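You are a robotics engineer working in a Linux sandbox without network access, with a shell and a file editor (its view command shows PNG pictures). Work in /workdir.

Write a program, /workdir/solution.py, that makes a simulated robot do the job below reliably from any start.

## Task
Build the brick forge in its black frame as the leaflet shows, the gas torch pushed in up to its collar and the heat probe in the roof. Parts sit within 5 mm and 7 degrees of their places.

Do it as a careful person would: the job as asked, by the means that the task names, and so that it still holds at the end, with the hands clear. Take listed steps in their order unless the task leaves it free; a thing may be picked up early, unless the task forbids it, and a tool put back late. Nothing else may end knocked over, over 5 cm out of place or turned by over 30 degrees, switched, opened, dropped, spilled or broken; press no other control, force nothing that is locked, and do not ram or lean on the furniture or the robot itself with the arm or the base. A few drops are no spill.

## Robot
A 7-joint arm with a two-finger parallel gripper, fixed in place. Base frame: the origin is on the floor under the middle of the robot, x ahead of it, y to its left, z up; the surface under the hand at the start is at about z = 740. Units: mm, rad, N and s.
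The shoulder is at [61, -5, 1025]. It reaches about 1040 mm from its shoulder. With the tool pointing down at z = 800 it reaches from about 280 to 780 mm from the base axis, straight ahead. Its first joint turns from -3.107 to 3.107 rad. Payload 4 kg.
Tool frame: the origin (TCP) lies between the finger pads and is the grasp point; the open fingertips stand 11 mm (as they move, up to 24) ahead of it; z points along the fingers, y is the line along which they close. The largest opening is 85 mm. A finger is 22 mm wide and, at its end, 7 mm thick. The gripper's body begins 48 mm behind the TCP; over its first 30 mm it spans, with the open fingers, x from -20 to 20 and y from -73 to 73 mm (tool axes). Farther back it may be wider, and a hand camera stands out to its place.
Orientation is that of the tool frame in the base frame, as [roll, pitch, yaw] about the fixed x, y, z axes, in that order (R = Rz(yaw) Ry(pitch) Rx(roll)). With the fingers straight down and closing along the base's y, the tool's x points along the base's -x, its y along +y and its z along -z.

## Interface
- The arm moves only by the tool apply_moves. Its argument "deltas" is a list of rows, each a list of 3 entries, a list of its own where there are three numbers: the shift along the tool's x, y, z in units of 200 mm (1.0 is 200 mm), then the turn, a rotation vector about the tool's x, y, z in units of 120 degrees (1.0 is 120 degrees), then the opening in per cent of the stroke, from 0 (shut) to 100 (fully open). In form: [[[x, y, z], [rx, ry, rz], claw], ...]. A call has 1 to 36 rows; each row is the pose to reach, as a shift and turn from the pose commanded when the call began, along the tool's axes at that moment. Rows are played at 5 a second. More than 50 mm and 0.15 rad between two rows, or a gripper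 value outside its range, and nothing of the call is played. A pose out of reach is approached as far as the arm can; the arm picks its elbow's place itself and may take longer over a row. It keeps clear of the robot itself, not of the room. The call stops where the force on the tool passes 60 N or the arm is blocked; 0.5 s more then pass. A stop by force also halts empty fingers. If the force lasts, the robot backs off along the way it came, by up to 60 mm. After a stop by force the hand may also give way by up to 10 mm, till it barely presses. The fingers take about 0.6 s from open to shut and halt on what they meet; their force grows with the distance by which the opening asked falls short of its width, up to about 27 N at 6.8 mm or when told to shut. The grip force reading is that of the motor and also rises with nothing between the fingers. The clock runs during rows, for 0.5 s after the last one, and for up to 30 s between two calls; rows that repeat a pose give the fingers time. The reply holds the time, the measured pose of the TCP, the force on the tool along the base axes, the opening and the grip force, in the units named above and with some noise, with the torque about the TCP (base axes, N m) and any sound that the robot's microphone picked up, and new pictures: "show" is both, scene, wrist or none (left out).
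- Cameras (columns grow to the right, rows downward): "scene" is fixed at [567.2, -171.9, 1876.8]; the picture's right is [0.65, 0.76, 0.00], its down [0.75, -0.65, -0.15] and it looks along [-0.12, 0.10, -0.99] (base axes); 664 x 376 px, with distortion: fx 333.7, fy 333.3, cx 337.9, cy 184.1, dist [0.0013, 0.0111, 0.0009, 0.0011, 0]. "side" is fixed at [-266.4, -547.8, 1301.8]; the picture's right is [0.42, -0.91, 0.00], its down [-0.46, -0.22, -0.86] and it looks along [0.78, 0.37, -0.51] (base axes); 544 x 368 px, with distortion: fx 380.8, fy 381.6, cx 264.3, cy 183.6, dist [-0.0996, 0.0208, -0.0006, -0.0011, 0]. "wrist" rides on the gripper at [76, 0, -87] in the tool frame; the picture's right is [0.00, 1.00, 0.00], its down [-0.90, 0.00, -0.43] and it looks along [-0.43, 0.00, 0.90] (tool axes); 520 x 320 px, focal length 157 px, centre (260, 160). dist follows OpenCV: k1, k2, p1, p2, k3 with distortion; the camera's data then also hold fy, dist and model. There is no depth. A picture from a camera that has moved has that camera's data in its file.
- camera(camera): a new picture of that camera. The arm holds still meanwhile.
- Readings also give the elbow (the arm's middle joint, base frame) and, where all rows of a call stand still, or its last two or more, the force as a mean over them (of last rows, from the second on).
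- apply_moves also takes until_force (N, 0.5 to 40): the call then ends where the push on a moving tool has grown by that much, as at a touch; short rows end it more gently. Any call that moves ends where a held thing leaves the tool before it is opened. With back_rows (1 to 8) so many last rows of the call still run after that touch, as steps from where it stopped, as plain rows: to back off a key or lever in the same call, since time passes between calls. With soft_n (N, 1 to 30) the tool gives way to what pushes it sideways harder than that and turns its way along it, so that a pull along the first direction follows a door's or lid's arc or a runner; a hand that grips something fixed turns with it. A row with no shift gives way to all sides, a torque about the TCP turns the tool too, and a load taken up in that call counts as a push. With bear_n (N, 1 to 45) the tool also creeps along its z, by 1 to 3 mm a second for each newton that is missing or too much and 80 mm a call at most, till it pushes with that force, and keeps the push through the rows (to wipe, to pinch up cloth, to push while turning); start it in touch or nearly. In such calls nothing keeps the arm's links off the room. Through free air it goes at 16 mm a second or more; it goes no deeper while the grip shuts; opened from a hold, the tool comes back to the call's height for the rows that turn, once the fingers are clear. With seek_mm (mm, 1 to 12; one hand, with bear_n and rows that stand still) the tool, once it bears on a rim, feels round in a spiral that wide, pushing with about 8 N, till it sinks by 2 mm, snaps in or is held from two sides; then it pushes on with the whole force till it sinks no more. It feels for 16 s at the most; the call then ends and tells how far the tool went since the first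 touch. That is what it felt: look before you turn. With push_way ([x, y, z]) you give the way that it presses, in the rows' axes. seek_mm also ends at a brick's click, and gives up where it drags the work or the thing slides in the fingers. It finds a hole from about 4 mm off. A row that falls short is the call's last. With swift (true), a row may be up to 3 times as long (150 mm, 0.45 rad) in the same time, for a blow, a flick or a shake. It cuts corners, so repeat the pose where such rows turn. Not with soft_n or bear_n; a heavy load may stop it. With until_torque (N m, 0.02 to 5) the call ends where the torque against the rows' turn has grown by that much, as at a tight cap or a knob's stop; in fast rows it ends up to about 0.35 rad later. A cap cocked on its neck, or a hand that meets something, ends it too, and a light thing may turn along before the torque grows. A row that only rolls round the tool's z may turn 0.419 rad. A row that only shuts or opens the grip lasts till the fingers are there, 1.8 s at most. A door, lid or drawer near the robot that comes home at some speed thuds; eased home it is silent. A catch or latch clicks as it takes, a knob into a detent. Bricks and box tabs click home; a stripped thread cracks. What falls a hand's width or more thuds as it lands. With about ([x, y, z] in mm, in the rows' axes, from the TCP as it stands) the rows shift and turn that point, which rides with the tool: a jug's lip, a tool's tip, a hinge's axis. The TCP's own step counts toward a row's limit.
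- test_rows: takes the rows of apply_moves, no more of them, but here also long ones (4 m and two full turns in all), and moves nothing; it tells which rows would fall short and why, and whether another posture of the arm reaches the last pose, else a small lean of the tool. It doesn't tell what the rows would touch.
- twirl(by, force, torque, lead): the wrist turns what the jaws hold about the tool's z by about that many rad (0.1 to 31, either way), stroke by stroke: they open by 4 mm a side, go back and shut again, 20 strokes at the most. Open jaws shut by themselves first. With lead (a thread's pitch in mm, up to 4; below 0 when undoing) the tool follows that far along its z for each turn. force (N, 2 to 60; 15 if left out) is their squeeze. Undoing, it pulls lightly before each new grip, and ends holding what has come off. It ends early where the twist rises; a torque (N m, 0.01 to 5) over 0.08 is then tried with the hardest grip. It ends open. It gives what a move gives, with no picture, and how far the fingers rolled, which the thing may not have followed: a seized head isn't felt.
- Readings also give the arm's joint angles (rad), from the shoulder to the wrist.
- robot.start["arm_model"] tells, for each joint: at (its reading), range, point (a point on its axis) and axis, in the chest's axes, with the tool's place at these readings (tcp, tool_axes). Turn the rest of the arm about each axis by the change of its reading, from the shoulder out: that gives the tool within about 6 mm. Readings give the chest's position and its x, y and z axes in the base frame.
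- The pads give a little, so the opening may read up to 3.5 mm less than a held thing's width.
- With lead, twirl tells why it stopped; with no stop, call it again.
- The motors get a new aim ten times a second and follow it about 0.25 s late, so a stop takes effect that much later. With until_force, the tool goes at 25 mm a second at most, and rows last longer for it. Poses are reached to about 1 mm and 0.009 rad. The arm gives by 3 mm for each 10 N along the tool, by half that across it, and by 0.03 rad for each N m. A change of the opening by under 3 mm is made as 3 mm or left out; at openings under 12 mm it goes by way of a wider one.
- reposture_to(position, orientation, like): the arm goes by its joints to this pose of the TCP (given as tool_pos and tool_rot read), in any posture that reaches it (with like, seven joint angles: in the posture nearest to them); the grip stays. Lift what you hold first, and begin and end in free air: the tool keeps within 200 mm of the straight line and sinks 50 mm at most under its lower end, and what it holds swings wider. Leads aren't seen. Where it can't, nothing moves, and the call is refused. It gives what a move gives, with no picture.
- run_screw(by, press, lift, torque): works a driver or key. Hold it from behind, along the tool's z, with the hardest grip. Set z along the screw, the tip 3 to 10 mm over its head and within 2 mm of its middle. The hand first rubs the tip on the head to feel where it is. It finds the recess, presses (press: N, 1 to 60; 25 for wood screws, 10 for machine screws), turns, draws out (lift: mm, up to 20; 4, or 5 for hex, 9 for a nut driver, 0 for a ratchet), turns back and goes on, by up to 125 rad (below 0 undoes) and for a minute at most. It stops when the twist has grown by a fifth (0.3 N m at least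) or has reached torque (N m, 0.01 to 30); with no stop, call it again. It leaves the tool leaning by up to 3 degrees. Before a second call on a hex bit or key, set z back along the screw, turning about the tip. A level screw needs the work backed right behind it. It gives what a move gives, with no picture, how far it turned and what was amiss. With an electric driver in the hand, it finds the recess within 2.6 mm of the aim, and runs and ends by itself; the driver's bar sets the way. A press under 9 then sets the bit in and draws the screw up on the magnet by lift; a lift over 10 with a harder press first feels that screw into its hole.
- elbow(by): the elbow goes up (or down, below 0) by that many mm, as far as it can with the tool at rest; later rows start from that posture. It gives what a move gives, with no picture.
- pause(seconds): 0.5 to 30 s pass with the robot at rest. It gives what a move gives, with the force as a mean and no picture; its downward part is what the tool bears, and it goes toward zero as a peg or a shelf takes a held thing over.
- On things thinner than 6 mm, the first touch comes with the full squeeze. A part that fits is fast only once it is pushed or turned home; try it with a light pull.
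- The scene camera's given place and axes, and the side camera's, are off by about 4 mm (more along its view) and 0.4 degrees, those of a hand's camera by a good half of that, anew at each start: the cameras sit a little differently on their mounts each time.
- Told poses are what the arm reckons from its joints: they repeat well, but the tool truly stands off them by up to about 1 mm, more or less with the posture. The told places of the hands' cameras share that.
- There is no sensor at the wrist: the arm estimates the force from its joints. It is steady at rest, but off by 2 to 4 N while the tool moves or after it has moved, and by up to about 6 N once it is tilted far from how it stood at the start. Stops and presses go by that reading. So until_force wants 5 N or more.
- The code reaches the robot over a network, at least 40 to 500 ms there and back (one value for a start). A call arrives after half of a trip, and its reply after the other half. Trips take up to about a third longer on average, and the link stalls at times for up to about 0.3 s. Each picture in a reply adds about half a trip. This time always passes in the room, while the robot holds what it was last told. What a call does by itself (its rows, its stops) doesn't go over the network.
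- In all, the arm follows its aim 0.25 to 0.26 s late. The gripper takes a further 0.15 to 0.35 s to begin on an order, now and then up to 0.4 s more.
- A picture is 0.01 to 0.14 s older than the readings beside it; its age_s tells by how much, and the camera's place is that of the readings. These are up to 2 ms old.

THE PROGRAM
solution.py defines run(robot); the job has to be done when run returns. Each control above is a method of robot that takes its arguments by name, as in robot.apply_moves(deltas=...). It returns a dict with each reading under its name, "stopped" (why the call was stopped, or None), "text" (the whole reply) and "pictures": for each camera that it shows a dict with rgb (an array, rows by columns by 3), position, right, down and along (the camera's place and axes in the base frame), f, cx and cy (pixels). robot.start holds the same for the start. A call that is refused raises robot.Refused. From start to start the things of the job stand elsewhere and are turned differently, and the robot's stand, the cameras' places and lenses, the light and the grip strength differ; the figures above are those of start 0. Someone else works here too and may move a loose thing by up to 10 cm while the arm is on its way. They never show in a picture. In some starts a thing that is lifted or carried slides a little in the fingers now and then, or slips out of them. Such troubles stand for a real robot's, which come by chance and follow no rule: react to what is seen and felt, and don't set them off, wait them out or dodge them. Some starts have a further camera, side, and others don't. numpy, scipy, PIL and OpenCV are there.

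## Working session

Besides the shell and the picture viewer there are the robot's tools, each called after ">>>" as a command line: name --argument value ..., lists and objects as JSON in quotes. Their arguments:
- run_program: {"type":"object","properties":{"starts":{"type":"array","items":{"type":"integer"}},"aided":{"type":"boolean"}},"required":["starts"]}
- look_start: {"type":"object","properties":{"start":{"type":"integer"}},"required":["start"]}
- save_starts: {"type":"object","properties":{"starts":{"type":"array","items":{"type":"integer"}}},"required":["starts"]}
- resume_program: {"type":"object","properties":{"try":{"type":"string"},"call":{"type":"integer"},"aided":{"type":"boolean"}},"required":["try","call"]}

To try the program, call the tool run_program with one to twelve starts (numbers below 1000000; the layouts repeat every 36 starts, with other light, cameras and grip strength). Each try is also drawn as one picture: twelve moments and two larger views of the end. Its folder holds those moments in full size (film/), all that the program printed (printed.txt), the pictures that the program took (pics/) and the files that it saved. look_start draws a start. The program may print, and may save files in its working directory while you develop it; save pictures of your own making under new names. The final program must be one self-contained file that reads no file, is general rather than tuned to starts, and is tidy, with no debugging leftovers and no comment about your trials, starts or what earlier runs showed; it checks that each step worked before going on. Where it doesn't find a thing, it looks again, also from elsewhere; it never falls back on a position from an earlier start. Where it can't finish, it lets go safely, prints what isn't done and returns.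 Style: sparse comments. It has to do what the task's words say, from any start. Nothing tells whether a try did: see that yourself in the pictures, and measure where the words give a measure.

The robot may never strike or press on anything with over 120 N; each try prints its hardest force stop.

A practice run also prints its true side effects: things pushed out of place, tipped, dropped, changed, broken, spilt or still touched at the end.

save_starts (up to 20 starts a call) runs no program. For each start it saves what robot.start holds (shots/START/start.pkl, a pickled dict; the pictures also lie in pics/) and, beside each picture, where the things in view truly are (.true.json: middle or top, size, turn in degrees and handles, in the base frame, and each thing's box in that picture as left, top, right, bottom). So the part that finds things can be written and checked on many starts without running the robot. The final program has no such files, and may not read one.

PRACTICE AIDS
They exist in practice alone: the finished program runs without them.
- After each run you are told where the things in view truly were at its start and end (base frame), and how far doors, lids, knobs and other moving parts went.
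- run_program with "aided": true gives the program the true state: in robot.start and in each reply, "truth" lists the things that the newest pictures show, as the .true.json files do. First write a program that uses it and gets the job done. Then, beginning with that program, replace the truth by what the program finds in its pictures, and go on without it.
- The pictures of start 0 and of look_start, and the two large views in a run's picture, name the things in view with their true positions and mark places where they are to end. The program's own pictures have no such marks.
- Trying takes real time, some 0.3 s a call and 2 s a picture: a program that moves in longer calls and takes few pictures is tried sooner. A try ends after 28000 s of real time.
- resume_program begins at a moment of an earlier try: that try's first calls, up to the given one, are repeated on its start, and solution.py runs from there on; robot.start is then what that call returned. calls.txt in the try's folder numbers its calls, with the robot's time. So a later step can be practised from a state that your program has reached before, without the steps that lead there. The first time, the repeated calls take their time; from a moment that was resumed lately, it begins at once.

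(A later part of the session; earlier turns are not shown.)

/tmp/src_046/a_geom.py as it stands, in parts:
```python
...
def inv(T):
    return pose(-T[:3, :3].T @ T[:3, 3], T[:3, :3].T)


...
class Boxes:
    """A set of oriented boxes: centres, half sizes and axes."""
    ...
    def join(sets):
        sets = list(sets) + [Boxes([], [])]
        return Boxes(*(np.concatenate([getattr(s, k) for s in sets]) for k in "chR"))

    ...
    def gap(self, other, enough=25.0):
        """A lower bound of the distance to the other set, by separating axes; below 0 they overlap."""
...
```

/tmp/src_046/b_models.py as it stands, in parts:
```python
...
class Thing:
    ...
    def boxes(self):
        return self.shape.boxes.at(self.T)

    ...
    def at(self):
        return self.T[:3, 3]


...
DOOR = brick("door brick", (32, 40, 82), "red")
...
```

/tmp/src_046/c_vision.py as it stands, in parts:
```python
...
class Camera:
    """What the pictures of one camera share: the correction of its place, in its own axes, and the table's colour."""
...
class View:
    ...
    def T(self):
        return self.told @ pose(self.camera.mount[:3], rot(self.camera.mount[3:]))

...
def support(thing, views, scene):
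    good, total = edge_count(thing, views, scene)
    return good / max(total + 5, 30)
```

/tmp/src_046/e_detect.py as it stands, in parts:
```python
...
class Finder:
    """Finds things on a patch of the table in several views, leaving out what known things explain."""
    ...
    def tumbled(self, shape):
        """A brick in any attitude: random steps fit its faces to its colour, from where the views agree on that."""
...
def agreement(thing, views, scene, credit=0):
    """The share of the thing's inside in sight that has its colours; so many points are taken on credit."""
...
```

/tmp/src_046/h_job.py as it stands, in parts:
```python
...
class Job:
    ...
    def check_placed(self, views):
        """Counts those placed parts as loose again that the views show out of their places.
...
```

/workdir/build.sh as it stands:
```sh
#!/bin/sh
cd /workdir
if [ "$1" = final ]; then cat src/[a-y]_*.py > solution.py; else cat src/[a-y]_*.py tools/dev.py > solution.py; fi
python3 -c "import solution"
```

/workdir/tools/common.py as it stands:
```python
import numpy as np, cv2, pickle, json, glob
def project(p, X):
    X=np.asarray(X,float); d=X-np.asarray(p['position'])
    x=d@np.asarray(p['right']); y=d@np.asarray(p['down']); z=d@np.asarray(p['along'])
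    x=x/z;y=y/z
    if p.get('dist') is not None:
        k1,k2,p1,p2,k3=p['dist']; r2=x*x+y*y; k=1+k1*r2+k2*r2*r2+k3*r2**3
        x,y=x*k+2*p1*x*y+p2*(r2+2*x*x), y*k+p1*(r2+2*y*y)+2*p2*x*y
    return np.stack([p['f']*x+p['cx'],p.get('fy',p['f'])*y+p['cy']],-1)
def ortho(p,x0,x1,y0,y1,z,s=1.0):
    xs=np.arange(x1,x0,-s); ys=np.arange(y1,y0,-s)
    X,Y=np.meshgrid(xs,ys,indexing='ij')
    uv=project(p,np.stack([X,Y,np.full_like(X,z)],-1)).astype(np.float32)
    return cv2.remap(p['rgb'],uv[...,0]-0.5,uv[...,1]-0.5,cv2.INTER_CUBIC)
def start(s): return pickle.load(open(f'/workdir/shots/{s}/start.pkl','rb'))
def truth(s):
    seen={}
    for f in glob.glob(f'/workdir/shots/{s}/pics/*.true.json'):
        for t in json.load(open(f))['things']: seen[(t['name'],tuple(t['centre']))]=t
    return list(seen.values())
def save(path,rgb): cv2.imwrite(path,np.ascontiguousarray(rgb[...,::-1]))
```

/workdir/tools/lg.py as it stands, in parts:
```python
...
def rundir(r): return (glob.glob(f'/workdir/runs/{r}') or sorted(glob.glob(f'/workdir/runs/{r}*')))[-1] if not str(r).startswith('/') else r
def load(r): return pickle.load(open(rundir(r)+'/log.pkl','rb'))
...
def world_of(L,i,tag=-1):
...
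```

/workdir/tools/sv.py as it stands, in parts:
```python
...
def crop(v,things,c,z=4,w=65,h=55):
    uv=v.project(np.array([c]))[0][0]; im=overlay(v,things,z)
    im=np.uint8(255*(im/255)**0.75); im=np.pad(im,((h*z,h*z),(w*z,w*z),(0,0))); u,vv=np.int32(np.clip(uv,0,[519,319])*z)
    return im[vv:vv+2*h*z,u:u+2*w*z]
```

```bash
cd /workdir; cat src/f_arm.py; cat tools/mkres.py; cat tools/ed.py
```

```text
# ---------------------------------------------------------------- moving

class Arm:
    def __init__(self, robot):
        self.robot, self.state = robot, robot.start
        self.kin = Kinematics(robot.start)
        self.aim, self.rests = self.T, 0
        self.jaws = 85.0
        self.camera = Camera()
        self.lens = inv(self.T) @ View(robot.start["pictures"]["wrist"], self.camera).told

    @property
    def T(self):
        return pose(self.state["tool_pos"], Rotation.from_euler("xyz", self.state["tool_rot"]).as_matrix())

    @property
    def opening(self):
        return float(np.clip(self.state["opening"], 0, 85))

    @property
    def in_posture(self):
        q = self.kin.joints(self.T)
        return q is not None and np.abs(q - self.state["joint angles"]).max() < 0.6

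    def play(self, poses, jaws=None, **options):
        """Plays the poses as rows; tells whether the arm got to the last one."""
        self.jaws = self.jaws if jaws is None else float(np.clip(jaws, 0, 85))
        for i in range(0, len(poses), 36):
            steps = [inv(self.aim) @ T for T in poses[i:i + 36]]
            rows = [[(D[:3, 3] / 200).tolist(), (rotvec(D[:3, :3]) / np.radians(120)).tolist(), self.jaws / 0.85]
                    for D in steps]
            self.state = self.robot.apply_moves(deltas=rows, **options)
            self.aim = poses[i:i + 36][-1]
            far, angle = apart(self.aim, self.T)
            if self.state["stopped"] or far > 10 or angle > 0.06:
                self.aim, self.rests = self.T, 0
                return False
        return True

    def reckon(self):
        """A stop leaves the commanded pose unknown; the readings in free air since then tell it on average."""
        self.rests = min(self.rests + 1, 10)
        turn, shift = rotvec(self.T[:3, :3] @ self.aim[:3, :3].T), (self.T - self.aim)[:3, 3]
        self.aim = shifted(turned(self.aim, turn / self.rests), shift / self.rests)

    def cruise(self, poses, jaws=None):
        """Plays a long way in stretches, and raises the elbow again wherever it has swung out to the side."""
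        for stretch in np.array_split(poses, -(-len(poses) // 12)):
            if not self.play(list(stretch), jaws):
                return False
            self.reckon()
            q, elbow = self.kin.joints(self.T), self.state["elbow"] - self.kin.shoulder
            if q is not None and abs(elbow @ heading(q[0] + np.pi / 2)) > 70:
                self.state = self.robot.elbow(by=max(0, self.kin.upper * np.cos(q[1]) - elbow[2]) + 15)
        return True

    def follow(self, poses, jaws=None, **options):
        return self.play(through(self.aim, poses), jaws, **options)

    def grip(self, jaws):
        self.play([self.aim], jaws)

    def aimed(self, eye, z, x):
        """The tool's pose with the axes z and x that puts the camera at eye."""
        T = facing(eye, z, x)
        return shifted(T, -T[:3, :3] @ self.lens[:3, 3])

    def look(self):
        """A picture is a little older than its readings, so the arm comes to rest first."""
        self.state = self.robot.pause(seconds=0.5)
        return View(self.robot.camera(camera="wrist")["pictures"]["wrist"], self.camera, self.T, self.opening)

    def reposture(self, T):
        angles = Rotation.from_matrix(T[:3, :3]).as_euler("xyz")
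        self.state = self.robot.reposture_to(position=T[:3, 3].tolist(), orientation=angles.tolist(),
                                             like=self.kin.joints(T).tolist())
        self.aim, self.rests = self.T, 0
"""mkres.py run look [extra code]: builds a solution.py that resumes with that look's world"""
from lg import *
import base64,subprocess
r,i=sys.argv[1],int(sys.argv[2]); L=load(r); v,things,n=state(L,i)
s=rundir(r).split('start')[-1]; st=pickle.load(open(f'/workdir/shots/{s}/start.pkl','rb'))
class R: start=st
j=Job(R); span=j.table_span()
st=dict(st,pictures={'wrist':st['pictures']['wrist']})
subprocess.run(['/workdir/build.sh'])
open('/workdir/solution.py','a').write('\n_BLOB=%r\n'%base64.b64encode(pickle.dumps(dict(start=st,note=n,span=span)))+open('/workdir/tools/resume.py').read()+'\n'+(sys.argv[3] if len(sys.argv)>3 else ''))
cams=[l.split()[0] for l in open(rundir(r)+'/calls.txt') if 'camera' in l]; print('call',cams[i])
import re,os
os.chdir('/workdir')
def sub(path, old, new, count=1):
    s=open(path).read()
    assert old in s, (path, old[:70])
    open(path,'w').write(s.replace(old,new,count))
def method(path,name,new):
    s=open(path).read()
    m=re.search(r'    def %s\(self.*?(?=\n    def |\n    @|\n    # ---|\n\n\S|\Z)'%name,s,re.S)
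    assert m,name
    open(path,'w').write(s[:m.start()]+new.strip('\n')+'\n'+s[m.end():])
def function(path,name,new):
    s=open(path).read()
    m=re.search(r'^def %s\(.*?(?=\n\n\S|\Z)'%name,s,re.S|re.M)
    assert m,name
    open(path,'w').write(s[:m.start()]+new.strip('\n')+'\n'+s[m.end():])
A,B,C,D,E,F,G,H=('src/'+x for x in ('a_geom.py','b_models.py','c_vision.py','d_kin.py','e_detect.py','f_arm.py','g_plan.py','h_job.py'))
```

```bash
cd /workdir; cat > tools/sheet.py <<'E'
import sys,glob
from PIL import Image, ImageDraw
d=glob.glob('/workdir/runs/*%s'%sys.argv[1])[-1]
f=sorted(glob.glob(d+'/pics/*wrist.png'),key=lambda p:int(p.split('/')[-1].split('_')[0]))
f=[p for p in f if not p.endswith('/000_wrist.png')]
cams=[l.split() for l in open(d+'/calls.txt') if 'camera' in l]
print(len(f),len(cams))
idx=eval(sys.argv[2]); w=int(sys.argv[3]) if len(sys.argv)>3 else 390; h=w*320//520; n=1560//w
W=Image.new('RGB',(n*w,-(-len(idx)//n)*h))
for k,i in enumerate(idx):
    im=Image.open(f[i]).convert('RGB').resize((w,h),Image.LANCZOS); ImageDraw.Draw(im).text((4,4),f'#{i} call {cams[i][0]} t{cams[i][1]}',fill=(255,255,0)); W.paste(im,(k%n*w,k//n*h))
W.save('/tmp/s.png')
E
python3 tools/sheet.py 046_start7217 "range(68,98)" 312
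```

```text
176 176
```

View /tmp/s.png

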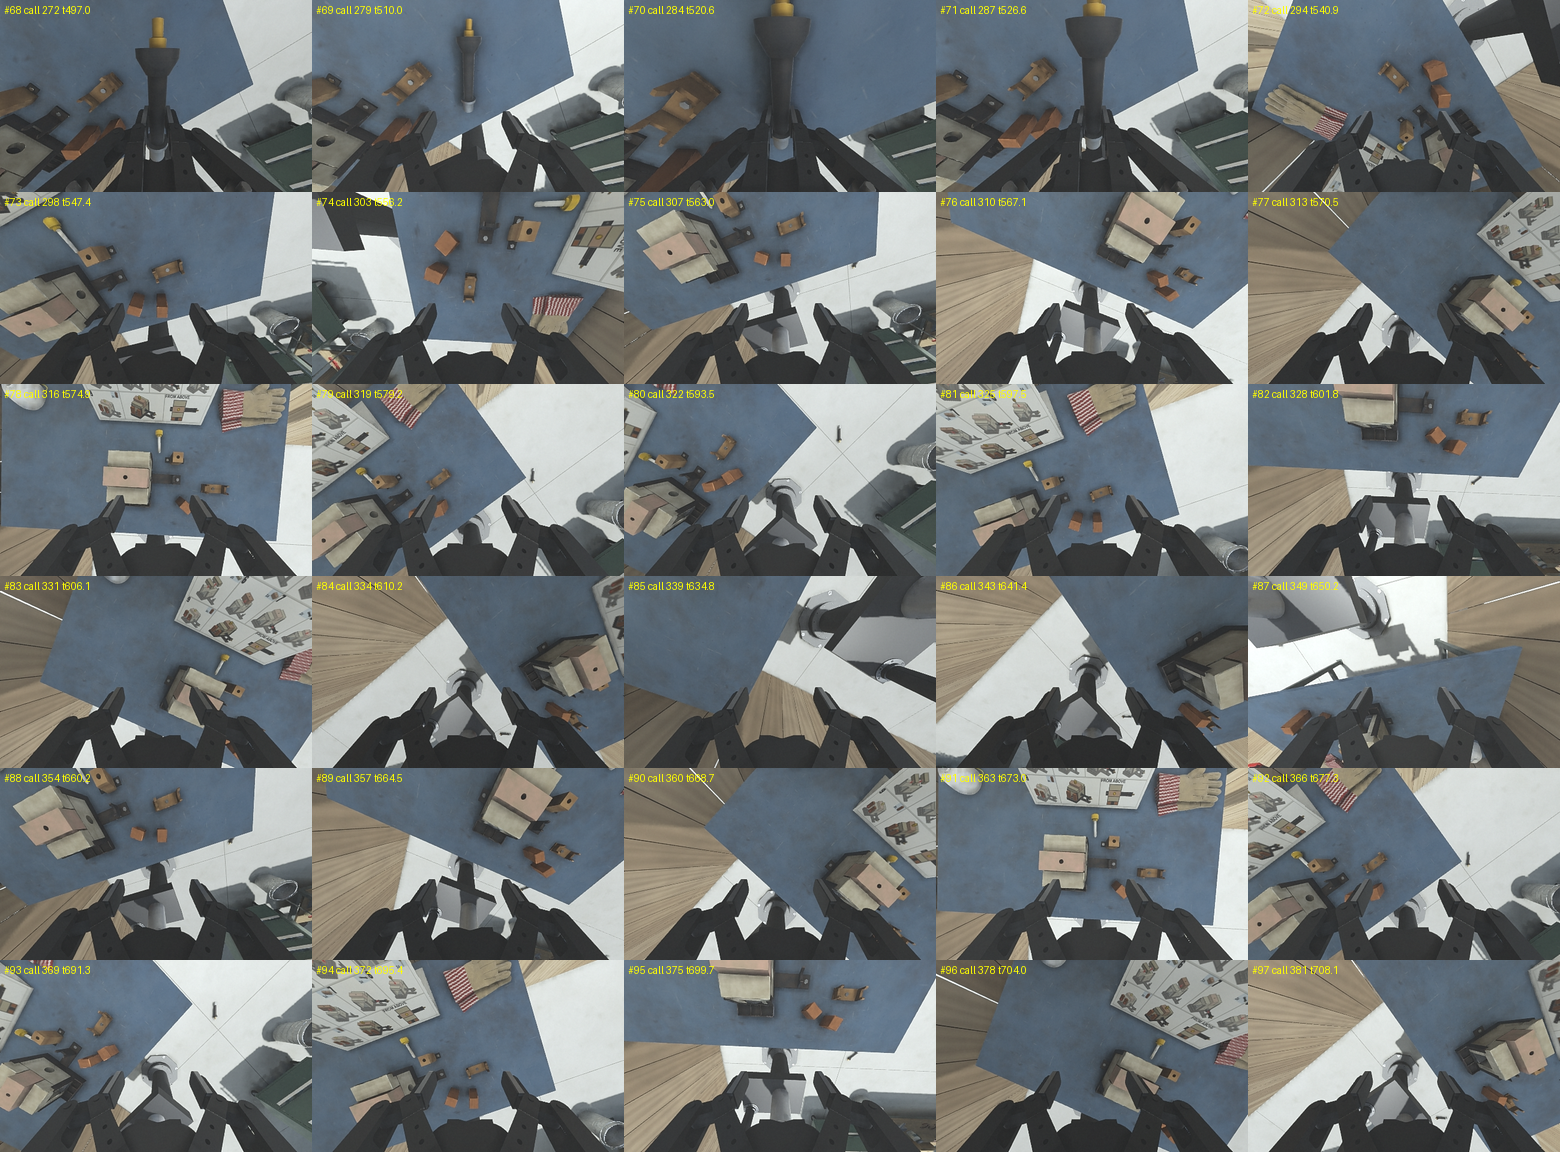

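```bash
cd /workdir; ./build.sh; sed -n 80,200p tools/dev.py; cat tools/lg.py; cat tools/resume.py
```

```text
_wrap(Job,'__init__',_setup)
def _traced(name):
    f=getattr(Job,name)
    def g(self):
        try: return f(self)
        except Trouble: raise
        except Exception: _say(traceback.format_exc()); raise
    setattr(Job,name,g)
_traced('build'); _traced('withdraw')
_run=run
def run(robot):
    try: _run(robot)
    except Exception: _say(traceback.format_exc()); raise
    finally:
        _say(f'END real {time.time()-_t0:.0f}')
        open('offs.txt','w').write('\n'.join(_OFFS)+'\n')
        pickle.dump(_LOG,open('log.pkl','wb'))
        w=_job[0].world
        if w is not None: pickle.dump(w.frame.T,open('frame.pkl','wb'))
from sv import *
ALL={s.name:s for s in (FRAME,HOLDER,CRADLE,LEAFLET,HEARTH,WALL,BACK,ROOF,CROWN,DOOR,TORCH,PROBE)}
def rundir(r): return (glob.glob(f'/workdir/runs/{r}') or sorted(glob.glob(f'/workdir/runs/{r}*')))[-1] if not str(r).startswith('/') else r
def load(r): return pickle.load(open(rundir(r)+'/log.pkl','rb'))
def state(L,i,tag=-1):
    p=L[i]; notes=p['notes']
    k=i
    while not notes and k>0: k-=1; notes=L[k]['notes']
    n=notes[tag] if isinstance(tag,int) else [x for x in notes if x['tag']==tag][-1]
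    cam=Camera(); cam.mount[:]=n['mount']; cam.table=n['table']
    v=View(p,cam,p['tool'],p['opening'])
    things=[Thing(ALL.get(a) or Shape('clutter',Boxes([0,0,h[2]],h)),T.copy()) for a,T,h in n['things']]
    return v,things,n
def sheet(r,idx,z=1.5,cols=2,out='/tmp/s.png',over=True,box=None):
    L=load(r); ims=[]
    for i in idx:
        tag=-1
        if isinstance(i,tuple): i,tag=i
        v,things,n=state(L,i,tag)
        im=overlay(v,[t for t in things if t.name!='clutter'] if over else [],z); im=np.uint8(255*(im/255)**0.8)
        if box: im=im[int(box[1]*z):int(box[3]*z),int(box[0]*z):int(box[2]*z)].copy()
        cv2.putText(im,f'{i} {n["tag"]}',(4,16),0,0.55,(0,255,0),1); ims.append(im)
    while len(ims)%cols: ims.append(0*ims[0])
    save(out,np.vstack([np.hstack(ims[k:k+cols]) for k in range(0,len(ims),cols)]))
if __name__=='__main__':
    sheet(sys.argv[1],eval(sys.argv[2]),*map(eval,sys.argv[3:]))
def world_of(L,i,tag=-1):
    v,things,n=state(L,i,tag)
    st=pickle.load(open(sorted(glob.glob('/workdir/shots/*/start.pkl'))[0],'rb'))
    w=World(Kinematics(st),*n['board']); w.frame=things[0]
    for t in things[1:]:
        s=next((s for s in STEPS if s.shape is t.shape and s not in w.placed and s.seated(w,t,1.5)),None)
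        if s and things.index(t)!=n['held']: w.placed[s]=t
        else: (w.loose if t.shape in PARTS else w.fixed).append(t)
    return w,v,(things[n['held']] if n['held'] else None),n


# ---- dev: resume with the world of a logged look
_ALL={s.name:s for s in (FRAME,HOLDER,CRADLE,LEAFLET,HEARTH,WALL,BACK,ROOF,CROWN,DOOR,TORCH,PROBE)}
_RES=pickle.loads(__import__('base64').b64decode(_BLOB))
_arm_init=Arm.__init__
def _ainit(self,robot):
    class R: pass
    r=R(); r.start=_RES['start']; _arm_init(self,r); self.robot=robot; self.state=robot.pause(seconds=0.5); self.aim=self.T
    self.jaws=self.opening
Arm.__init__=_ainit
def _first(self):
    self.arm.look(); n=_RES['note']; self.arm.camera.mount[:]=n['mount']; self.arm.camera.table=n['table']
    things=[Thing(_ALL.get(a) or Shape('clutter',Boxes([0,0,h[2]],h)),T.copy()) for a,T,h in n['things']]
    w=self.world=World(self.kin,*n['board']); w.frame=things[0]
    for t in things[1:]:
        s=next((s for s in STEPS if s.shape is t.shape and s not in w.placed and s.seated(w,t,1.5)),None)
        if s: w.placed[s]=t
        else: (w.loose if t.shape in PARTS else w.fixed).append(t)
    self.stands=[t for t in w.fixed if t.name!='clutter']; self.span=_RES['span']; self.home=self.arm.aim
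    for t in w.loose:
        if t.shape is WALL: t.hole=np.zeros(2)
Job.first_survey=_first
```

>>> run_program --starts '[7217,7218,7221]' --aided true

```text
start 7217: the program ran to its end; ended at 1141 s after 594 calls; force stops 0; side effects: none; picture: runs/047_start7217/film.png
truly, at the start (base frame, mm): hearth slab middle [378.0, 270.0, 751.0], turned 178.0 degrees; plain wall brick middle [667.0, 332.0, 778.0], turned -65.0 degrees; drilled wall brick middle [636.0, 486.0, 778.0], turned -34.0 degrees; back brick middle [707.0, 125.0, 770.0], turned -155.0 degrees; roof brick middle [527.0, 334.0, 756.0], turned -66.0 degrees; door brick middle [449.0, -158.0, 781.0], turned -20.0 degrees; roof brick middle [446.0, -262.0, 756.0], turned 110.0 degrees; door brick middle [481.0, -83.0, 781.0], turned -130.0 degrees; drilled roof brick middle [679.0, -172.0, 766.0], turned 137.0 degrees; gas torch middle [545.0, -215.0, 776.0], turned -90.0 degrees; heat probe middle [726.0, 24.0, 750.0], turned 97.0 degrees
truly, at the end (base frame, mm): hearth slab middle [575.0, 111.0, 765.0], turned -90.0 degrees; plain wall brick middle [575.0, 156.0, 798.0], turned -90.0 degrees; drilled wall brick middle [576.0, 66.0, 798.0], turned -90.0 degrees; back brick middle [636.0, 111.0, 806.0], turned -90.0 degrees; roof brick middle [628.0, 111.0, 852.0], turned 90.0 degrees; door brick middle [478.0, 70.0, 795.0], turned -90.0 degrees; roof brick middle [522.0, 111.0, 852.0], turned 90.0 degrees; door brick middle [479.0, 152.0, 795.0], turned -90.0 degrees; drilled roof brick middle [574.0, 110.0, 862.0], turned -90.0 degrees; gas torch middle [576.0, -10.0, 798.0], turned -90.0 degrees; heat probe middle [575.0, 111.0, 868.0], turned -102.0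 degrees; leaflet middle [903.0, 65.0, 873.0], turned -90.0 degrees
drilled roof brick: the drilled roof brick has slipped out of the fingers
drilled roof brick: the drilled roof brick is not where it was
heat probe: the heat probe has slipped out of the fingers
heat probe: the heat probe has slipped out of the fingers
the forge is built

start 7218: the program ran to its end; ended at 1497 s after 686 calls; force stops 0; side effects: none; picture: runs/047_start7218/film.png
truly, at the start (base frame, mm): hearth slab middle [697.0, -337.0, 751.0], turned -38.0 degrees; plain wall brick middle [676.0, -98.0, 778.0], turned 38.0 degrees; drilled wall brick middle [850.0, -29.0, 778.0], turned 170.0 degrees; back brick middle [359.0, -187.0, 770.0], turned 72.0 degrees; roof brick middle [695.0, 45.0, 756.0], turned -47.0 degrees; door brick middle [460.0, -87.0, 781.0], turned 72.0 degrees; roof brick middle [379.0, -269.0, 756.0], turned 45.0 degrees; door brick middle [288.0, -325.0, 781.0], turned -67.0 degrees; drilled roof brick middle [560.0, -464.0, 766.0], turned -134.0 degrees; gas torch middle [339.0, -431.0, 776.0], turned -135.0 degrees; heat probe middle [415.0, -514.0, 750.0], turned 106.0 degrees
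truly, at the end (base frame, mm): hearth slab middle [591.0, -223.0, 765.0], turned 45.0 degrees; plain wall brick middle [623.0, -191.0, 798.0], turned 45.0 degrees; drilled wall brick middle [561.0, -254.0, 798.0], turned -135.0 degrees; back brick middle [633.0, -265.0, 806.0], turned 45.0 degrees; roof brick middle [628.0, -260.0, 852.0], turned 45.0 degrees; door brick middle [494.0, -182.0, 795.0], turned 45.0 degrees; roof brick middle [554.0, -186.0, 852.0], turned -135.0 degrees; door brick middle [551.0, -125.0, 795.0], turned 45.0 degrees; drilled roof brick middle [591.0, -223.0, 862.0], turned -135.0 degrees; gas torch middle [505.0, -309.0, 798.0], turned -135.0 degrees; heat probe middle [592.0, -223.0, 868.0], turned 136.0 degrees
back brick: the back brick has slipped out of the fingers
back roof brick: the roof brick has slipped out of the fingers
front roof brick: no free way for the arm
gas torch: the gas torch has slipped out of the fingers
gas torch: the gas torch has slipped out of the fingers
left door: the door brick has slipped out of the fingers
left door: the door brick has slipped out of the fingers
the forge is built

start 7221: the program ran to its end; ended at 821 s after 452 calls; force stops 0; side effects: none; picture: runs/047_start7221/film.png
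truly, at the start (base frame, mm): hearth slab middle [691.0, 294.0, 751.0], turned 178.0 degrees; plain wall brick middle [536.0, 337.0, 778.0], turned -58.0 degrees; drilled wall brick middle [676.0, 555.0, 778.0], turned -10.0 degrees; back brick middle [416.0, 294.0, 770.0], turned 83.0 degrees; roof brick middle [474.0, 451.0, 756.0], turned 3.0 degrees; door brick middle [640.0, 78.0, 781.0], turned -5.0 degrees; roof brick middle [367.0, -235.0, 756.0], turned 82.0 degrees; door brick middle [395.0, -13.0, 781.0], turned 129.0 degrees; drilled roof brick middle [679.0, -52.0, 766.0], turned 103.0 degrees; gas torch middle [528.0, -247.0, 759.0], turned -154.0 degrees; heat probe middle [671.0, -241.0, 750.0], turned -34.0 degrees
truly, at the end (base frame, mm): hearth slab middle [526.0, 160.0, 765.0], turned -90.0 degrees; plain wall brick middle [526.0, 204.0, 798.0], turned -90.0 degrees; drilled wall brick middle [526.0, 115.0, 798.0], turned 90.0 degrees; back brick middle [586.0, 160.0, 806.0], turned 90.0 degrees; roof brick middle [578.0, 160.0, 852.0], turned 90.0 degrees; door brick middle [429.0, 119.0, 795.0], turned -90.0 degrees; roof brick middle [472.0, 159.0, 852.0], turned -90.0 degrees; door brick middle [428.0, 201.0, 795.0], turned -90.0 degrees; drilled roof brick middle [525.0, 160.0, 862.0], turned 90.0 degrees; gas torch middle [525.0, 38.0, 798.0], turned -90.0 degrees; heat probe middle [525.0, 160.0, 868.0], turned 12.0 degrees; leaflet middle [847.0, 211.0, 873.0], turned -92.0 degrees
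hearth slab: the hearth slab has slipped out of the fingers
hearth slab: the hearth slab has slipped out of the fingers
back brick: the back brick has slipped out of the fingers
the forge is built
```

```bash
cd /workdir; cat tools/sv.py; cat runs/046_start7221/pics/$(ls runs/046_start7221/pics | grep json | tail -1) | tr -d ' \n' | cut -c1-600; echo; cat src/c_vision.py | sed -n 1,230p; python3 tools/sheet.py 046_start7221 "range(100,124)" 260
```

```text
from lib import *
import sys
def survey(s):
    f=sorted(glob.glob(f'/workdir/runs/*_start{s}/survey.pkl'))[-1]
    return pickle.load(open(f,'rb'))
SH={'hearth slab':HEARTH,'plain wall brick':WALL,'drilled wall brick':WALL,'back brick':BACK,'roof brick':ROOF,'door brick':DOOR,'drilled roof brick':CROWN}
def true_things(tr):
    out=[]
    for t in tr:
        if t['name'] in SH:
            c=t['centre']; th=Thing(SH[t['name']],pose(c,rot(EZ*np.radians(t['yaw']+90)))); th.tname=t['name']; out.append(th)
    return out
def views(s):
    cam=Camera(); V=[View(p,cam,p['tool'],min(85,p['opening'])) for p in survey(s)]
    a,r=np.meshgrid(np.linspace(-2,2,140),np.linspace(350,800,40))
    cam.learn_table(V,np.stack([r*np.cos(a),r*np.sin(a),740+0*r],-1))
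    return V
HAVE=sorted({int(f.split('start')[1].split('/')[0]) for f in glob.glob('/workdir/runs/*/survey.pkl')})
def overlay(v,things,z=1.5,col=(255,0,0)):
    im=cv2.resize(np.uint8(v.rgb),None,fx=z,fy=z,interpolation=cv2.INTER_CUBIC)
    for t in things:
        P=v.seen(t,Boxes.join(o.boxes for o in things if o is not t).grown(-.3))[0]
        if len(P):
            uv=np.int32((v.project(P)[0]+.5)*z); im[uv[:,1],uv[:,0]]=col
            if z>=2: im[uv[:,1]-1,uv[:,0]]=col; im[uv[:,1],uv[:,0]-1]=col
    return im
def close_views():
    E=pickle.load(open('/workdir/runs/005_start29/e2.pkl','rb')); cam=Camera(); cam.mount[:]=(-0.5,-1.7,1.3,0.0035,0.005,0); cam.table=views(29)[0].camera.table
    return [View(p,cam,pose(p['tool_pos'],Rotation.from_euler('xyz',p['tool_rot']).as_matrix()),85) for p in E]
def crop(v,things,c,z=4,w=65,h=55):
    uv=v.project(np.array([c]))[0][0]; im=overlay(v,things,z)
    im=np.uint8(255*(im/255)**0.75); im=np.pad(im,((h*z,h*z),(w*z,w*z),(0,0))); u,vv=np.int32(np.clip(uv,0,[519,319])*z)
    return im[vv:vv+2*h*z,u:u+2*w*z]
{"position":[304.1,377.1,1139.1],"right":[0.8399,-0.5429,-0.0007],"down":[-0.5265,-0.8149,0.2423],"along":[-0.1321,-0.2031,-0.9703],"f":157.1,"cx":260.0,"cy":160.0,"age_s":0.045}



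# ---------------------------------------------------------------- pictures

# Colours in full light and in shade against the table's: log brightness, log red/blue, log green.
TONE = np.float32([[1 / 3, 1 / 3, 1 / 3], [1, 0, -1], [-0.5, 1, -0.5]])
PALETTE = {
    "table": ((0.12, 0.0, 0.0), (-0.6, -0.02, 0.0), 0.05),
    "sand": ((0.5, 0.42, 0.04), (-0.55, 0.28, 0.012), 0.04),
    "pink": ((0.45, 0.51, -0.014), (-0.5, 0.36, -0.028), 0.04),
    "red": ((0.1, 0.86, -0.03), (-0.65, 0.52, -0.045), 0.08),
    "slate": ((0.03, 0.21, 0.0), (-0.65, 0.17, -0.01), 0.035),
    "iron": ((-0.3, 0.27, -0.015), (-1.1, 0.2, -0.01), 0.06),
    "wood": ((0.15, 0.72, 0.04), (-0.6, 0.52, 0.01), 0.06),
    "steel": ((0.9, 0.23, 0.0), (0.17, 0.22, 0.0), 0.05),
    "brass": ((0.1, 0.8, 0.09), (-0.35, 0.55, 0.05), 0.11),
    "yellow": ((0.25, 1.15, 0.3), (-0.5, 0.7, 0.17), 0.16)}


def strength(step):
    """The size of colour steps; one in hue counts more than one in brightness."""
    grey = step.mean(-1, keepdims=True)
    return np.sqrt(grey[..., 0] ** 2 + 3 * ((step - grey) ** 2).sum(-1))


def grain(rgb):
    """The strength of the steps that a picture's noise makes, over three rows."""
    return np.median(strength(np.diff(rgb[:-2] + rgb[1:-1] + rgb[2:], axis=1)))


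class Camera:
    """What the pictures of one camera share: the correction of its place, in its own axes, and the table's colour."""

    def __init__(self):
        self.mount, self.table = np.zeros(6), np.zeros(3)

    def learn_table(self, views, P):
        """The table is the bluest thing about the points P."""
        tones = np.concatenate([t[ok] for t, ok in (v.sample(v.tone, P) for v in views)])
        self.table = np.median(tones[tones[:, 1] <= np.percentile(tones[:, 1], 12)], 0)
        for _ in range(3):
            self.table = np.median(tones[self.is_table(tones)], 0)

    def is_table(self, tones):
        return np.linalg.norm((tones - self.table) * [0.25, 1, 1], axis=-1) < 0.12


class View:
    def __init__(self, picture, camera, tool=None, opening=85.0):
        self.rgb = picture["rgb"].astype(np.float32)
        self.told = pose(picture["position"], np.column_stack([picture[k] for k in ("right", "down", "along")]))
        self.focal = np.array([picture["f"], picture.get("fy") or picture["f"]])
        self.centre = np.array([picture["cx"], picture["cy"]]) - 0.5
        self.dist = picture.get("dist")
        self.camera, self.tool, self.maps, self.grain = camera, tool, {}, grain(self.rgb)
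        self.blind = Boxes([], []) if tool is None else hand(round(opening), False).grown(1.0).at(tool)
        blur = np.clip(7.5 * self.grain / (np.median(self.rgb) + 1), 0.6, 1.5)
        self.log = np.log(cv2.GaussianBlur(self.rgb, (0, 0), blur) + 2)
        self.tone = self.log @ TONE.T
        self.open = self.uncovered(self.blind, np.ones(self.rgb.shape[:2], np.uint8))

    @property
    def T(self):
        return self.told @ pose(self.camera.mount[:3], rot(self.camera.mount[3:]))

    def uncovered(self, boxes, mask):
        mask = mask.copy()
        for corners in boxes.corners():
            if (apply(inv(self.T), corners)[:, 2] > 0).any():
                uv = np.clip(self.project(corners)[0], -5000, 5000)
                cv2.fillConvexPoly(mask, cv2.convexHull(np.int32(uv + 0.5)), 0)
        return mask

    def depths(self, boxes):
        """For each pixel the distance to the nearest of the boxes."""
        depth, eye = np.full(self.open.shape, 1e4, np.float32), self.T[:3, 3]
        for k in range(len(boxes.c)):
            v, u = np.nonzero(self.uncovered(boxes.pick([k]), self.open) < self.open)
            rays = unit(np.column_stack([(np.column_stack([u, v]) - self.centre) / self.focal, np.ones(len(u))]))
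            depth[v, u] = np.minimum(depth[v, u], boxes.pick([k]).entry(eye, apply(self.T, rays)))
        return depth

    def like(self, colour, lit=False):
        """For each pixel, from 0 to 1, how well it matches the colour; with lit, as on a face turned up.

        An overexposed channel may be as bright as the others ask for."""
        if colour == "any":
            return 1 - self.like("table")
        if (colour, lit) not in self.maps:
            light, shade, tolerance = PALETTE[colour]
            scale = np.float32([0.09, tolerance, 0.3 * tolerance + 0.002])
            d = self.log - np.float32(np.linalg.solve(TONE, self.camera.table + light))
            d = np.where(self.log > np.log(252), d.max(2, keepdims=True), d) @ TONE.T / scale
            way = np.float32(np.subtract(shade, light)) / scale
            d -= np.clip(d @ way / (way @ way), 0, 0.2 if lit else 1)[..., None] * way
            self.maps[colour, lit] = 1 / (1 + ((d * d).sum(2) / 6) ** 3)
        return self.maps[colour, lit]

    def project(self, P):
        """Pixels of the points, and which of them fall in the picture."""
        c = apply(inv(self.T), P)
        xy = c[..., :2] / np.maximum(c[..., 2:], 1.0)
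        r2 = (xy ** 2).sum(-1, keepdims=True)
        if self.dist is not None:
            k1, k2, p1, p2, k3 = self.dist
            x, y = xy[..., :1], xy[..., 1:]
            xy = xy * (1 + r2 * (k1 + r2 * (k2 + r2 * k3))) + np.concatenate(
                [2 * p1 * x * y + p2 * (r2 + 2 * x * x), p1 * (r2 + 2 * y * y) + 2 * p2 * x * y], -1)
        uv = xy * self.focal + self.centre
        within = (uv > 2).all(-1) & (uv < np.array(self.rgb.shape[1::-1]) - 3).all(-1)
        return uv, within & (c[..., 2] > 20) & (r2[..., 0] < 4)

    def sample(self, image, P, mask=None):
        """The image's values where the points fall, and which of them the hand or the mask leaves in sight."""
        uv, within = self.project(P)
        u, v = np.moveaxis(np.where(within[..., None], uv + 0.5, 0).astype(int), -1, 0)
        return image[v, u], within & ((self.open if mask is None else mask)[v, u] > 0)

    def seen(self, thing, others):
        """The thing's edge points in sight and not end on, with their directions and outward normals."""
        eye = self.T[:3, 3]
        P, D, N = thing.shape.contour(apply(inv(thing.T), eye), thing.T[2, :3])
        P, D, N = apply(thing.T, P), D @ thing.T[:3, :3].T, N @ thing.T[:3, :3].T
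        keep = self.project(P)[1] & (np.abs((unit(P - eye) * D).sum(1)) < 0.95)
        keep[keep] = ~self.blind.hide(eye, P[keep])
        keep[keep] = ~others.hide(eye, P[keep])
        return P[keep], D[keep], N[keep]

    def edges_near(self, P, D, N, reach):
        """For each point the picture's best edge within reach pixels: offset, contrast over the grain, and normal."""
        uv = self.project(P)[0]
        along = unit(self.project(P + D)[0] - uv)
        across = along[:, ::-1] * [1, -1]
        across *= np.sign(((self.project(P + 0.5 * N)[0] - uv) * across).sum(1, keepdims=True))
        s = np.arange(-reach - 1, reach + 1.01, 0.5)
        line = 0
        for a in (-1.2, 0, 1.2):
            q = (uv[:, None] + across[:, None] * s[:, None] + a * along[:, None]).astype(np.float32)
            line = line + cv2.remap(self.rgb, q[..., 0], q[..., 1], cv2.INTER_CUBIC, borderMode=cv2.BORDER_REPLICATE)
        g = np.sqrt(np.maximum(strength(line[:, 2:] - line[:, :-2]) ** 2 - (1.5 * self.grain) ** 2, 0))
        g /= line.mean((1, 2))[:, None] + 30
        s = s[1:-1]
        peak = np.pad((g[:, 1:-1] >= g[:, :-2]) & (g[:, 1:-1] > g[:, 2:]), ((0, 0), (1, 1)))
        j = np.clip((peak * np.sqrt(g) * np.exp(-0.6 * (s / reach) ** 2)).argmax(1), 1, len(s) - 2)
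        i = np.arange(len(j))
        a, b, c = g[i, j - 1], g[i, j], g[i, j + 1]
        offset = s[j] + 0.5 * np.clip((a - c) / (2 * (a - 2 * b + c) - 1e-9), -1, 1)
        return offset, b * peak[i, j], across

    def misses(self, P, D, N):
        """By how many pixels each of the points misses an edge of the picture."""
        if not len(P):
            return np.zeros(0)
        offset, contrast, _ = self.edges_near(P, D, N, 2.5)
        return np.where(contrast > 0.035, np.abs(offset), np.inf)

    def on_edges(self, P, D, N):
        return (self.misses(P, D, N) < 1).sum()

    def misfit(self, thing, others, about, reach):
        """The edge points' offsets in pixels, their weights, and how they change with the thing and the camera."""
        P, D, N = self.seen(thing, others)
        if len(P) < 4:
            return np.zeros((0, 12)), np.zeros(0), np.zeros(0)
        offset, contrast, across = self.edges_near(P, D, N, reach)
        uv = self.project(P)[0]
        g = np.column_stack([((self.project(P + 0.1 * e)[0] - uv) * across).sum(1) * 10 for e in np.eye(3)])
        eye, R = self.T[:3, 3], self.T[:3, :3]
        J = np.hstack([g, np.cross(P - about, g), -g @ R, -np.cross(P - eye, g) @ R])
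        return J, np.clip(contrast / 0.08 - 0.25, 0, 1) / (1 + (offset / (0.3 * reach)) ** 2), offset


def spread(shift, turn, axes=np.eye(3), lever=(0, 0, 0)):
    """The stiffness that ties a fit to its first guess, from the spreads expected along and about the axes.

    The lever leads from the thing's middle to the point whose shift is meant."""
    A = np.kron(np.eye(2), axes.T)
    A[:3, 3:] = axes.T @ np.cross(np.eye(3), lever).T
    return A.T @ np.diag(np.r_[np.broadcast_to(shift, 3), np.broadcast_to(turn, 3)] ** -2.0) @ A


STANDING = spread((30, 30, 0.02), (1e-4, 1e-4, 0.5))
FREE = spread(15.0, 0.2)


def fit(groups, ties, views, scene=(), reaches=(5, 3, 2, 1.5, 1.5), mount_tie=None):
    """Moves things or rigid lists of them, and with a tie for it the camera, till their edges lie on those seen."""
    groups = [g if isinstance(g, list) else [g] for g in groups]
    everything = list(dict.fromkeys(itertools.chain(scene, *groups)))
    first = [g[0].T for g in groups]
    mount, n = views[0].camera.mount, 6 * len(groups)
    for reach in reaches:
        H, b = np.zeros((n + 6, n + 6)), np.zeros(n + 6)
        for k, group in enumerate(groups):
            own = slice(6 * k, 6 * k + 6)
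            index = np.r_[own, n:n + 6]
            for thing in group:
                others = Boxes.join(o.boxes for o in everything if o is not thing).grown(-0.3)
                for view in views:
                    J, w, offset = view.misfit(thing, others, group[0].at, reach)
                    H[np.ix_(index, index)] += (J.T * w) @ J
                    b[index] += (J.T * w) @ offset
            H[own, own] += ties[k]
            b[own] -= ties[k] @ np.r_[group[0].at - first[k][:3, 3], rotvec(group[0].T[:3, :3] @ first[k][:3, :3].T)]
        if mount_tie is not None:
            H[n:, n:] += mount_tie
            b[n:] -= mount_tie @ mount
            x = np.linalg.solve(H, b)
            mount += x[n:]
        else:
            x = np.linalg.solve(H[:n, :n], b[:n])
        for group, d in zip(groups, x.reshape(-1, 6)):
            about = group[0].at
            for thing in group:
                thing.T = shifted(turned(thing.T, d[3:], about), d[:3])


def edge_count(thing, views, scene):
    """How many of the thing's edge points lie on an edge in the pictures, and how many are in sight."""
    others = Boxes.join(o.boxes for o in scene if o is not thing).grown(-0.3)
    seen = [view.seen(thing, others) for view in views]
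    return sum(view.on_edges(*points) for view, points in zip(views, seen)), sum(len(points[0]) for points in seen)


def support(thing, views, scene):
    good, total = edge_count(thing, views, scene)
    return good / max(total + 5, 30)
194 194
```

View /tmp/s.png

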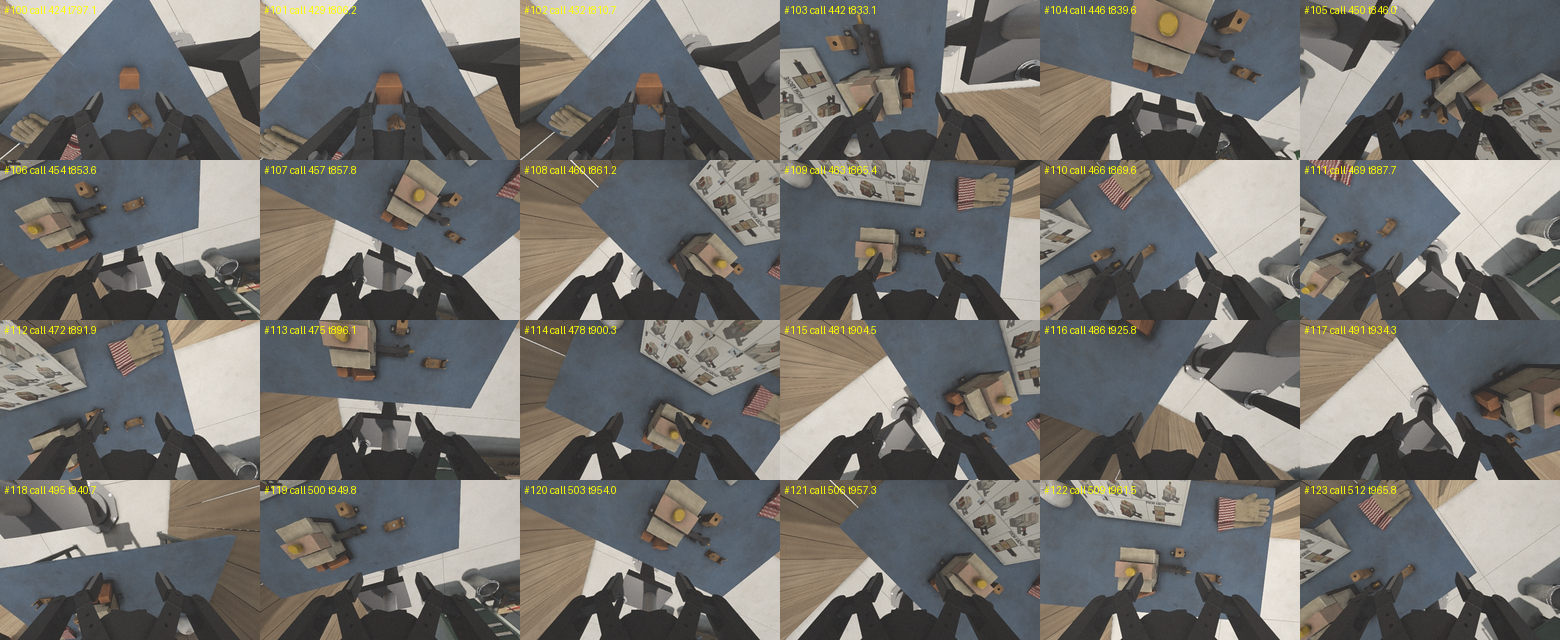

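```bash
cd /workdir/tools; cat > fr.py <<'E'
"""views of a run that has no log, and a world borrowed from a logged run of the same start"""
from lg import *
import json
from PIL import Image
def pics(r):
    d=rundir(r); f=sorted(glob.glob(d+'/pics/*wrist.png'),key=lambda p:int(p.split('/')[-1].split('_')[0]))
    return [p for p in f if not p.endswith('/000_wrist.png')]
def fviews(r,idx,logged,cam):
    p0=load(logged)[0]; lens=inv(p0['tool'])@View(p0,Camera()).told; f=pics(r); out=[]
    for i in idx:
        p=json.load(open(f[i][:-4]+'.json')); p['rgb']=np.array(Image.open(f[i]).convert('RGB'))
        out.append(View(p,cam,View(p,cam).told@inv(lens),85))
    return out
def job_of(w):
    j=Job.__new__(Job); j.world=w; j.stands=[t for t in w.fixed if t.name!='clutter']; j.kin=w.kin; j.held=None; return j
def show(vs,things,c,z=3,w=85,h=65,cols=3):
    ims=[crop(v,things,c,z,w,h) for v in vs]
    while len(ims)%cols: ims.append(0*ims[0])
    save('/tmp/s.png',np.vstack([np.hstack(ims[k:k+cols]) for k in range(0,len(ims),cols)]))
E
grep -n "MOVE door" ../runs/047_start7221/dev.txt -A1 | cut -c1-100; cat lib.py | head -20
python3 - <<'E'
from fr import *
L=load('047_start7221')
i=[k for k,p in enumerate(L) if any(n['tag']=='confirm' for n in p['notes'])][-1]
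w,v,held,n=world_of(L,i); print(i,[s.name for s in w.undone],[t.name for t in w.loose], [t.at.round() for t in w.placed.values()][-1])
w.loose=[]
V=fviews('046_start7221',range(103,111),'047_start7221',v.camera)
j=job_of(w); j.check_placed(V); print([s.name for s in w.undone],[t.at.round(1) for t in w.placed.values()][-1])
f=Finder(V,w.table,w.half,w.forge+j.stands)
bo=Finder.best_of
def best_of(self,things):
    r=bo(self,things)
    for t in things: print(t.at.round(),t.T[2,:3].round(2),round(support(t,self.views,self.known),2),round(agreement(t,self.views,self.known),2),round(t.boxes.gap(Boxes.join(k.boxes for k in self.known if k is not t)),1))
    global TH; TH=things
    return r
Finder.best_of=best_of
print(f.tumbled(DOOR))
show([V[k] for k in (0,1,2,3,4,5)],w.forge+TH[:1],[425,150,801],z=4,w=62,h=45)
E
```

```text
125:MOVE door brick -> left door cost 1.0 width 40.0 open 66 G [7.0,0.0,43.0] z [-0.09,-0.08,-0.99] 
126-  #95 confirm door brick [394.6,-13.4,781.0] moved [0.1,-0.4,0.0] support 0.73 colour 0.98 vs tr
--
135:MOVE door brick -> right door cost 1.0 width 40.0 open 66 G [-7.0,0.0,43.0] z [0.01,0.12,-0.99] 
136-  #101 confirm door brick [639.2,77.9,781.0] moved [-0.1,-0.2,0.0] support 0.88 colour 0.97 vs t
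import sys,glob; sys.path.insert(0,'/workdir/tools')
from common import *
for _f in sorted(glob.glob('/workdir/src/[a-y]_*.py')): exec(compile(open(_f).read(),_f,'exec'))
101 ['right door'] ['door brick'] [429. 201. 795.]
['right door'] [428.6 201.4 795.1]
[424. 145. 791.] [-0.59 -0.6  -0.54] 0.56 0.94 -12.2
[425. 145. 791.] [-0.51 -0.65 -0.57] 0.47 0.94 -12.1
[424. 144. 794.] [-0.55  0.56  0.62] 0.62 0.95 -10.8
[423. 144. 792.] [ 0.75 -0.25 -0.62] 0.52 0.92 -8.2
[421. 146. 792.] [-0.72  0.15 -0.68] 0.55 0.94 -10.0
[424. 144. 794.] [ 0.5  -0.58  0.64] 0.57 0.95 -11.0
[424. 144. 796.] [-0.54  0.55  0.64] 0.62 0.96 -10.4
[425. 145. 791.] [-0.73 -0.42  0.54] 0.46 0.92 -11.4
[424. 145. 793.] [-0.67 -0.37  0.64] 0.49 0.94 -10.6
[425. 152. 779.] [ 0.56 -0.82  0.15] 0.31 0.94 -14.6
[440. 141. 796.] [ 0.79 -0.45  0.41] 0.34 0.95 -21.2
[439. 140. 778.] [-0.98  0.19  0.07] 0.39 0.89 -15.2
[]
```

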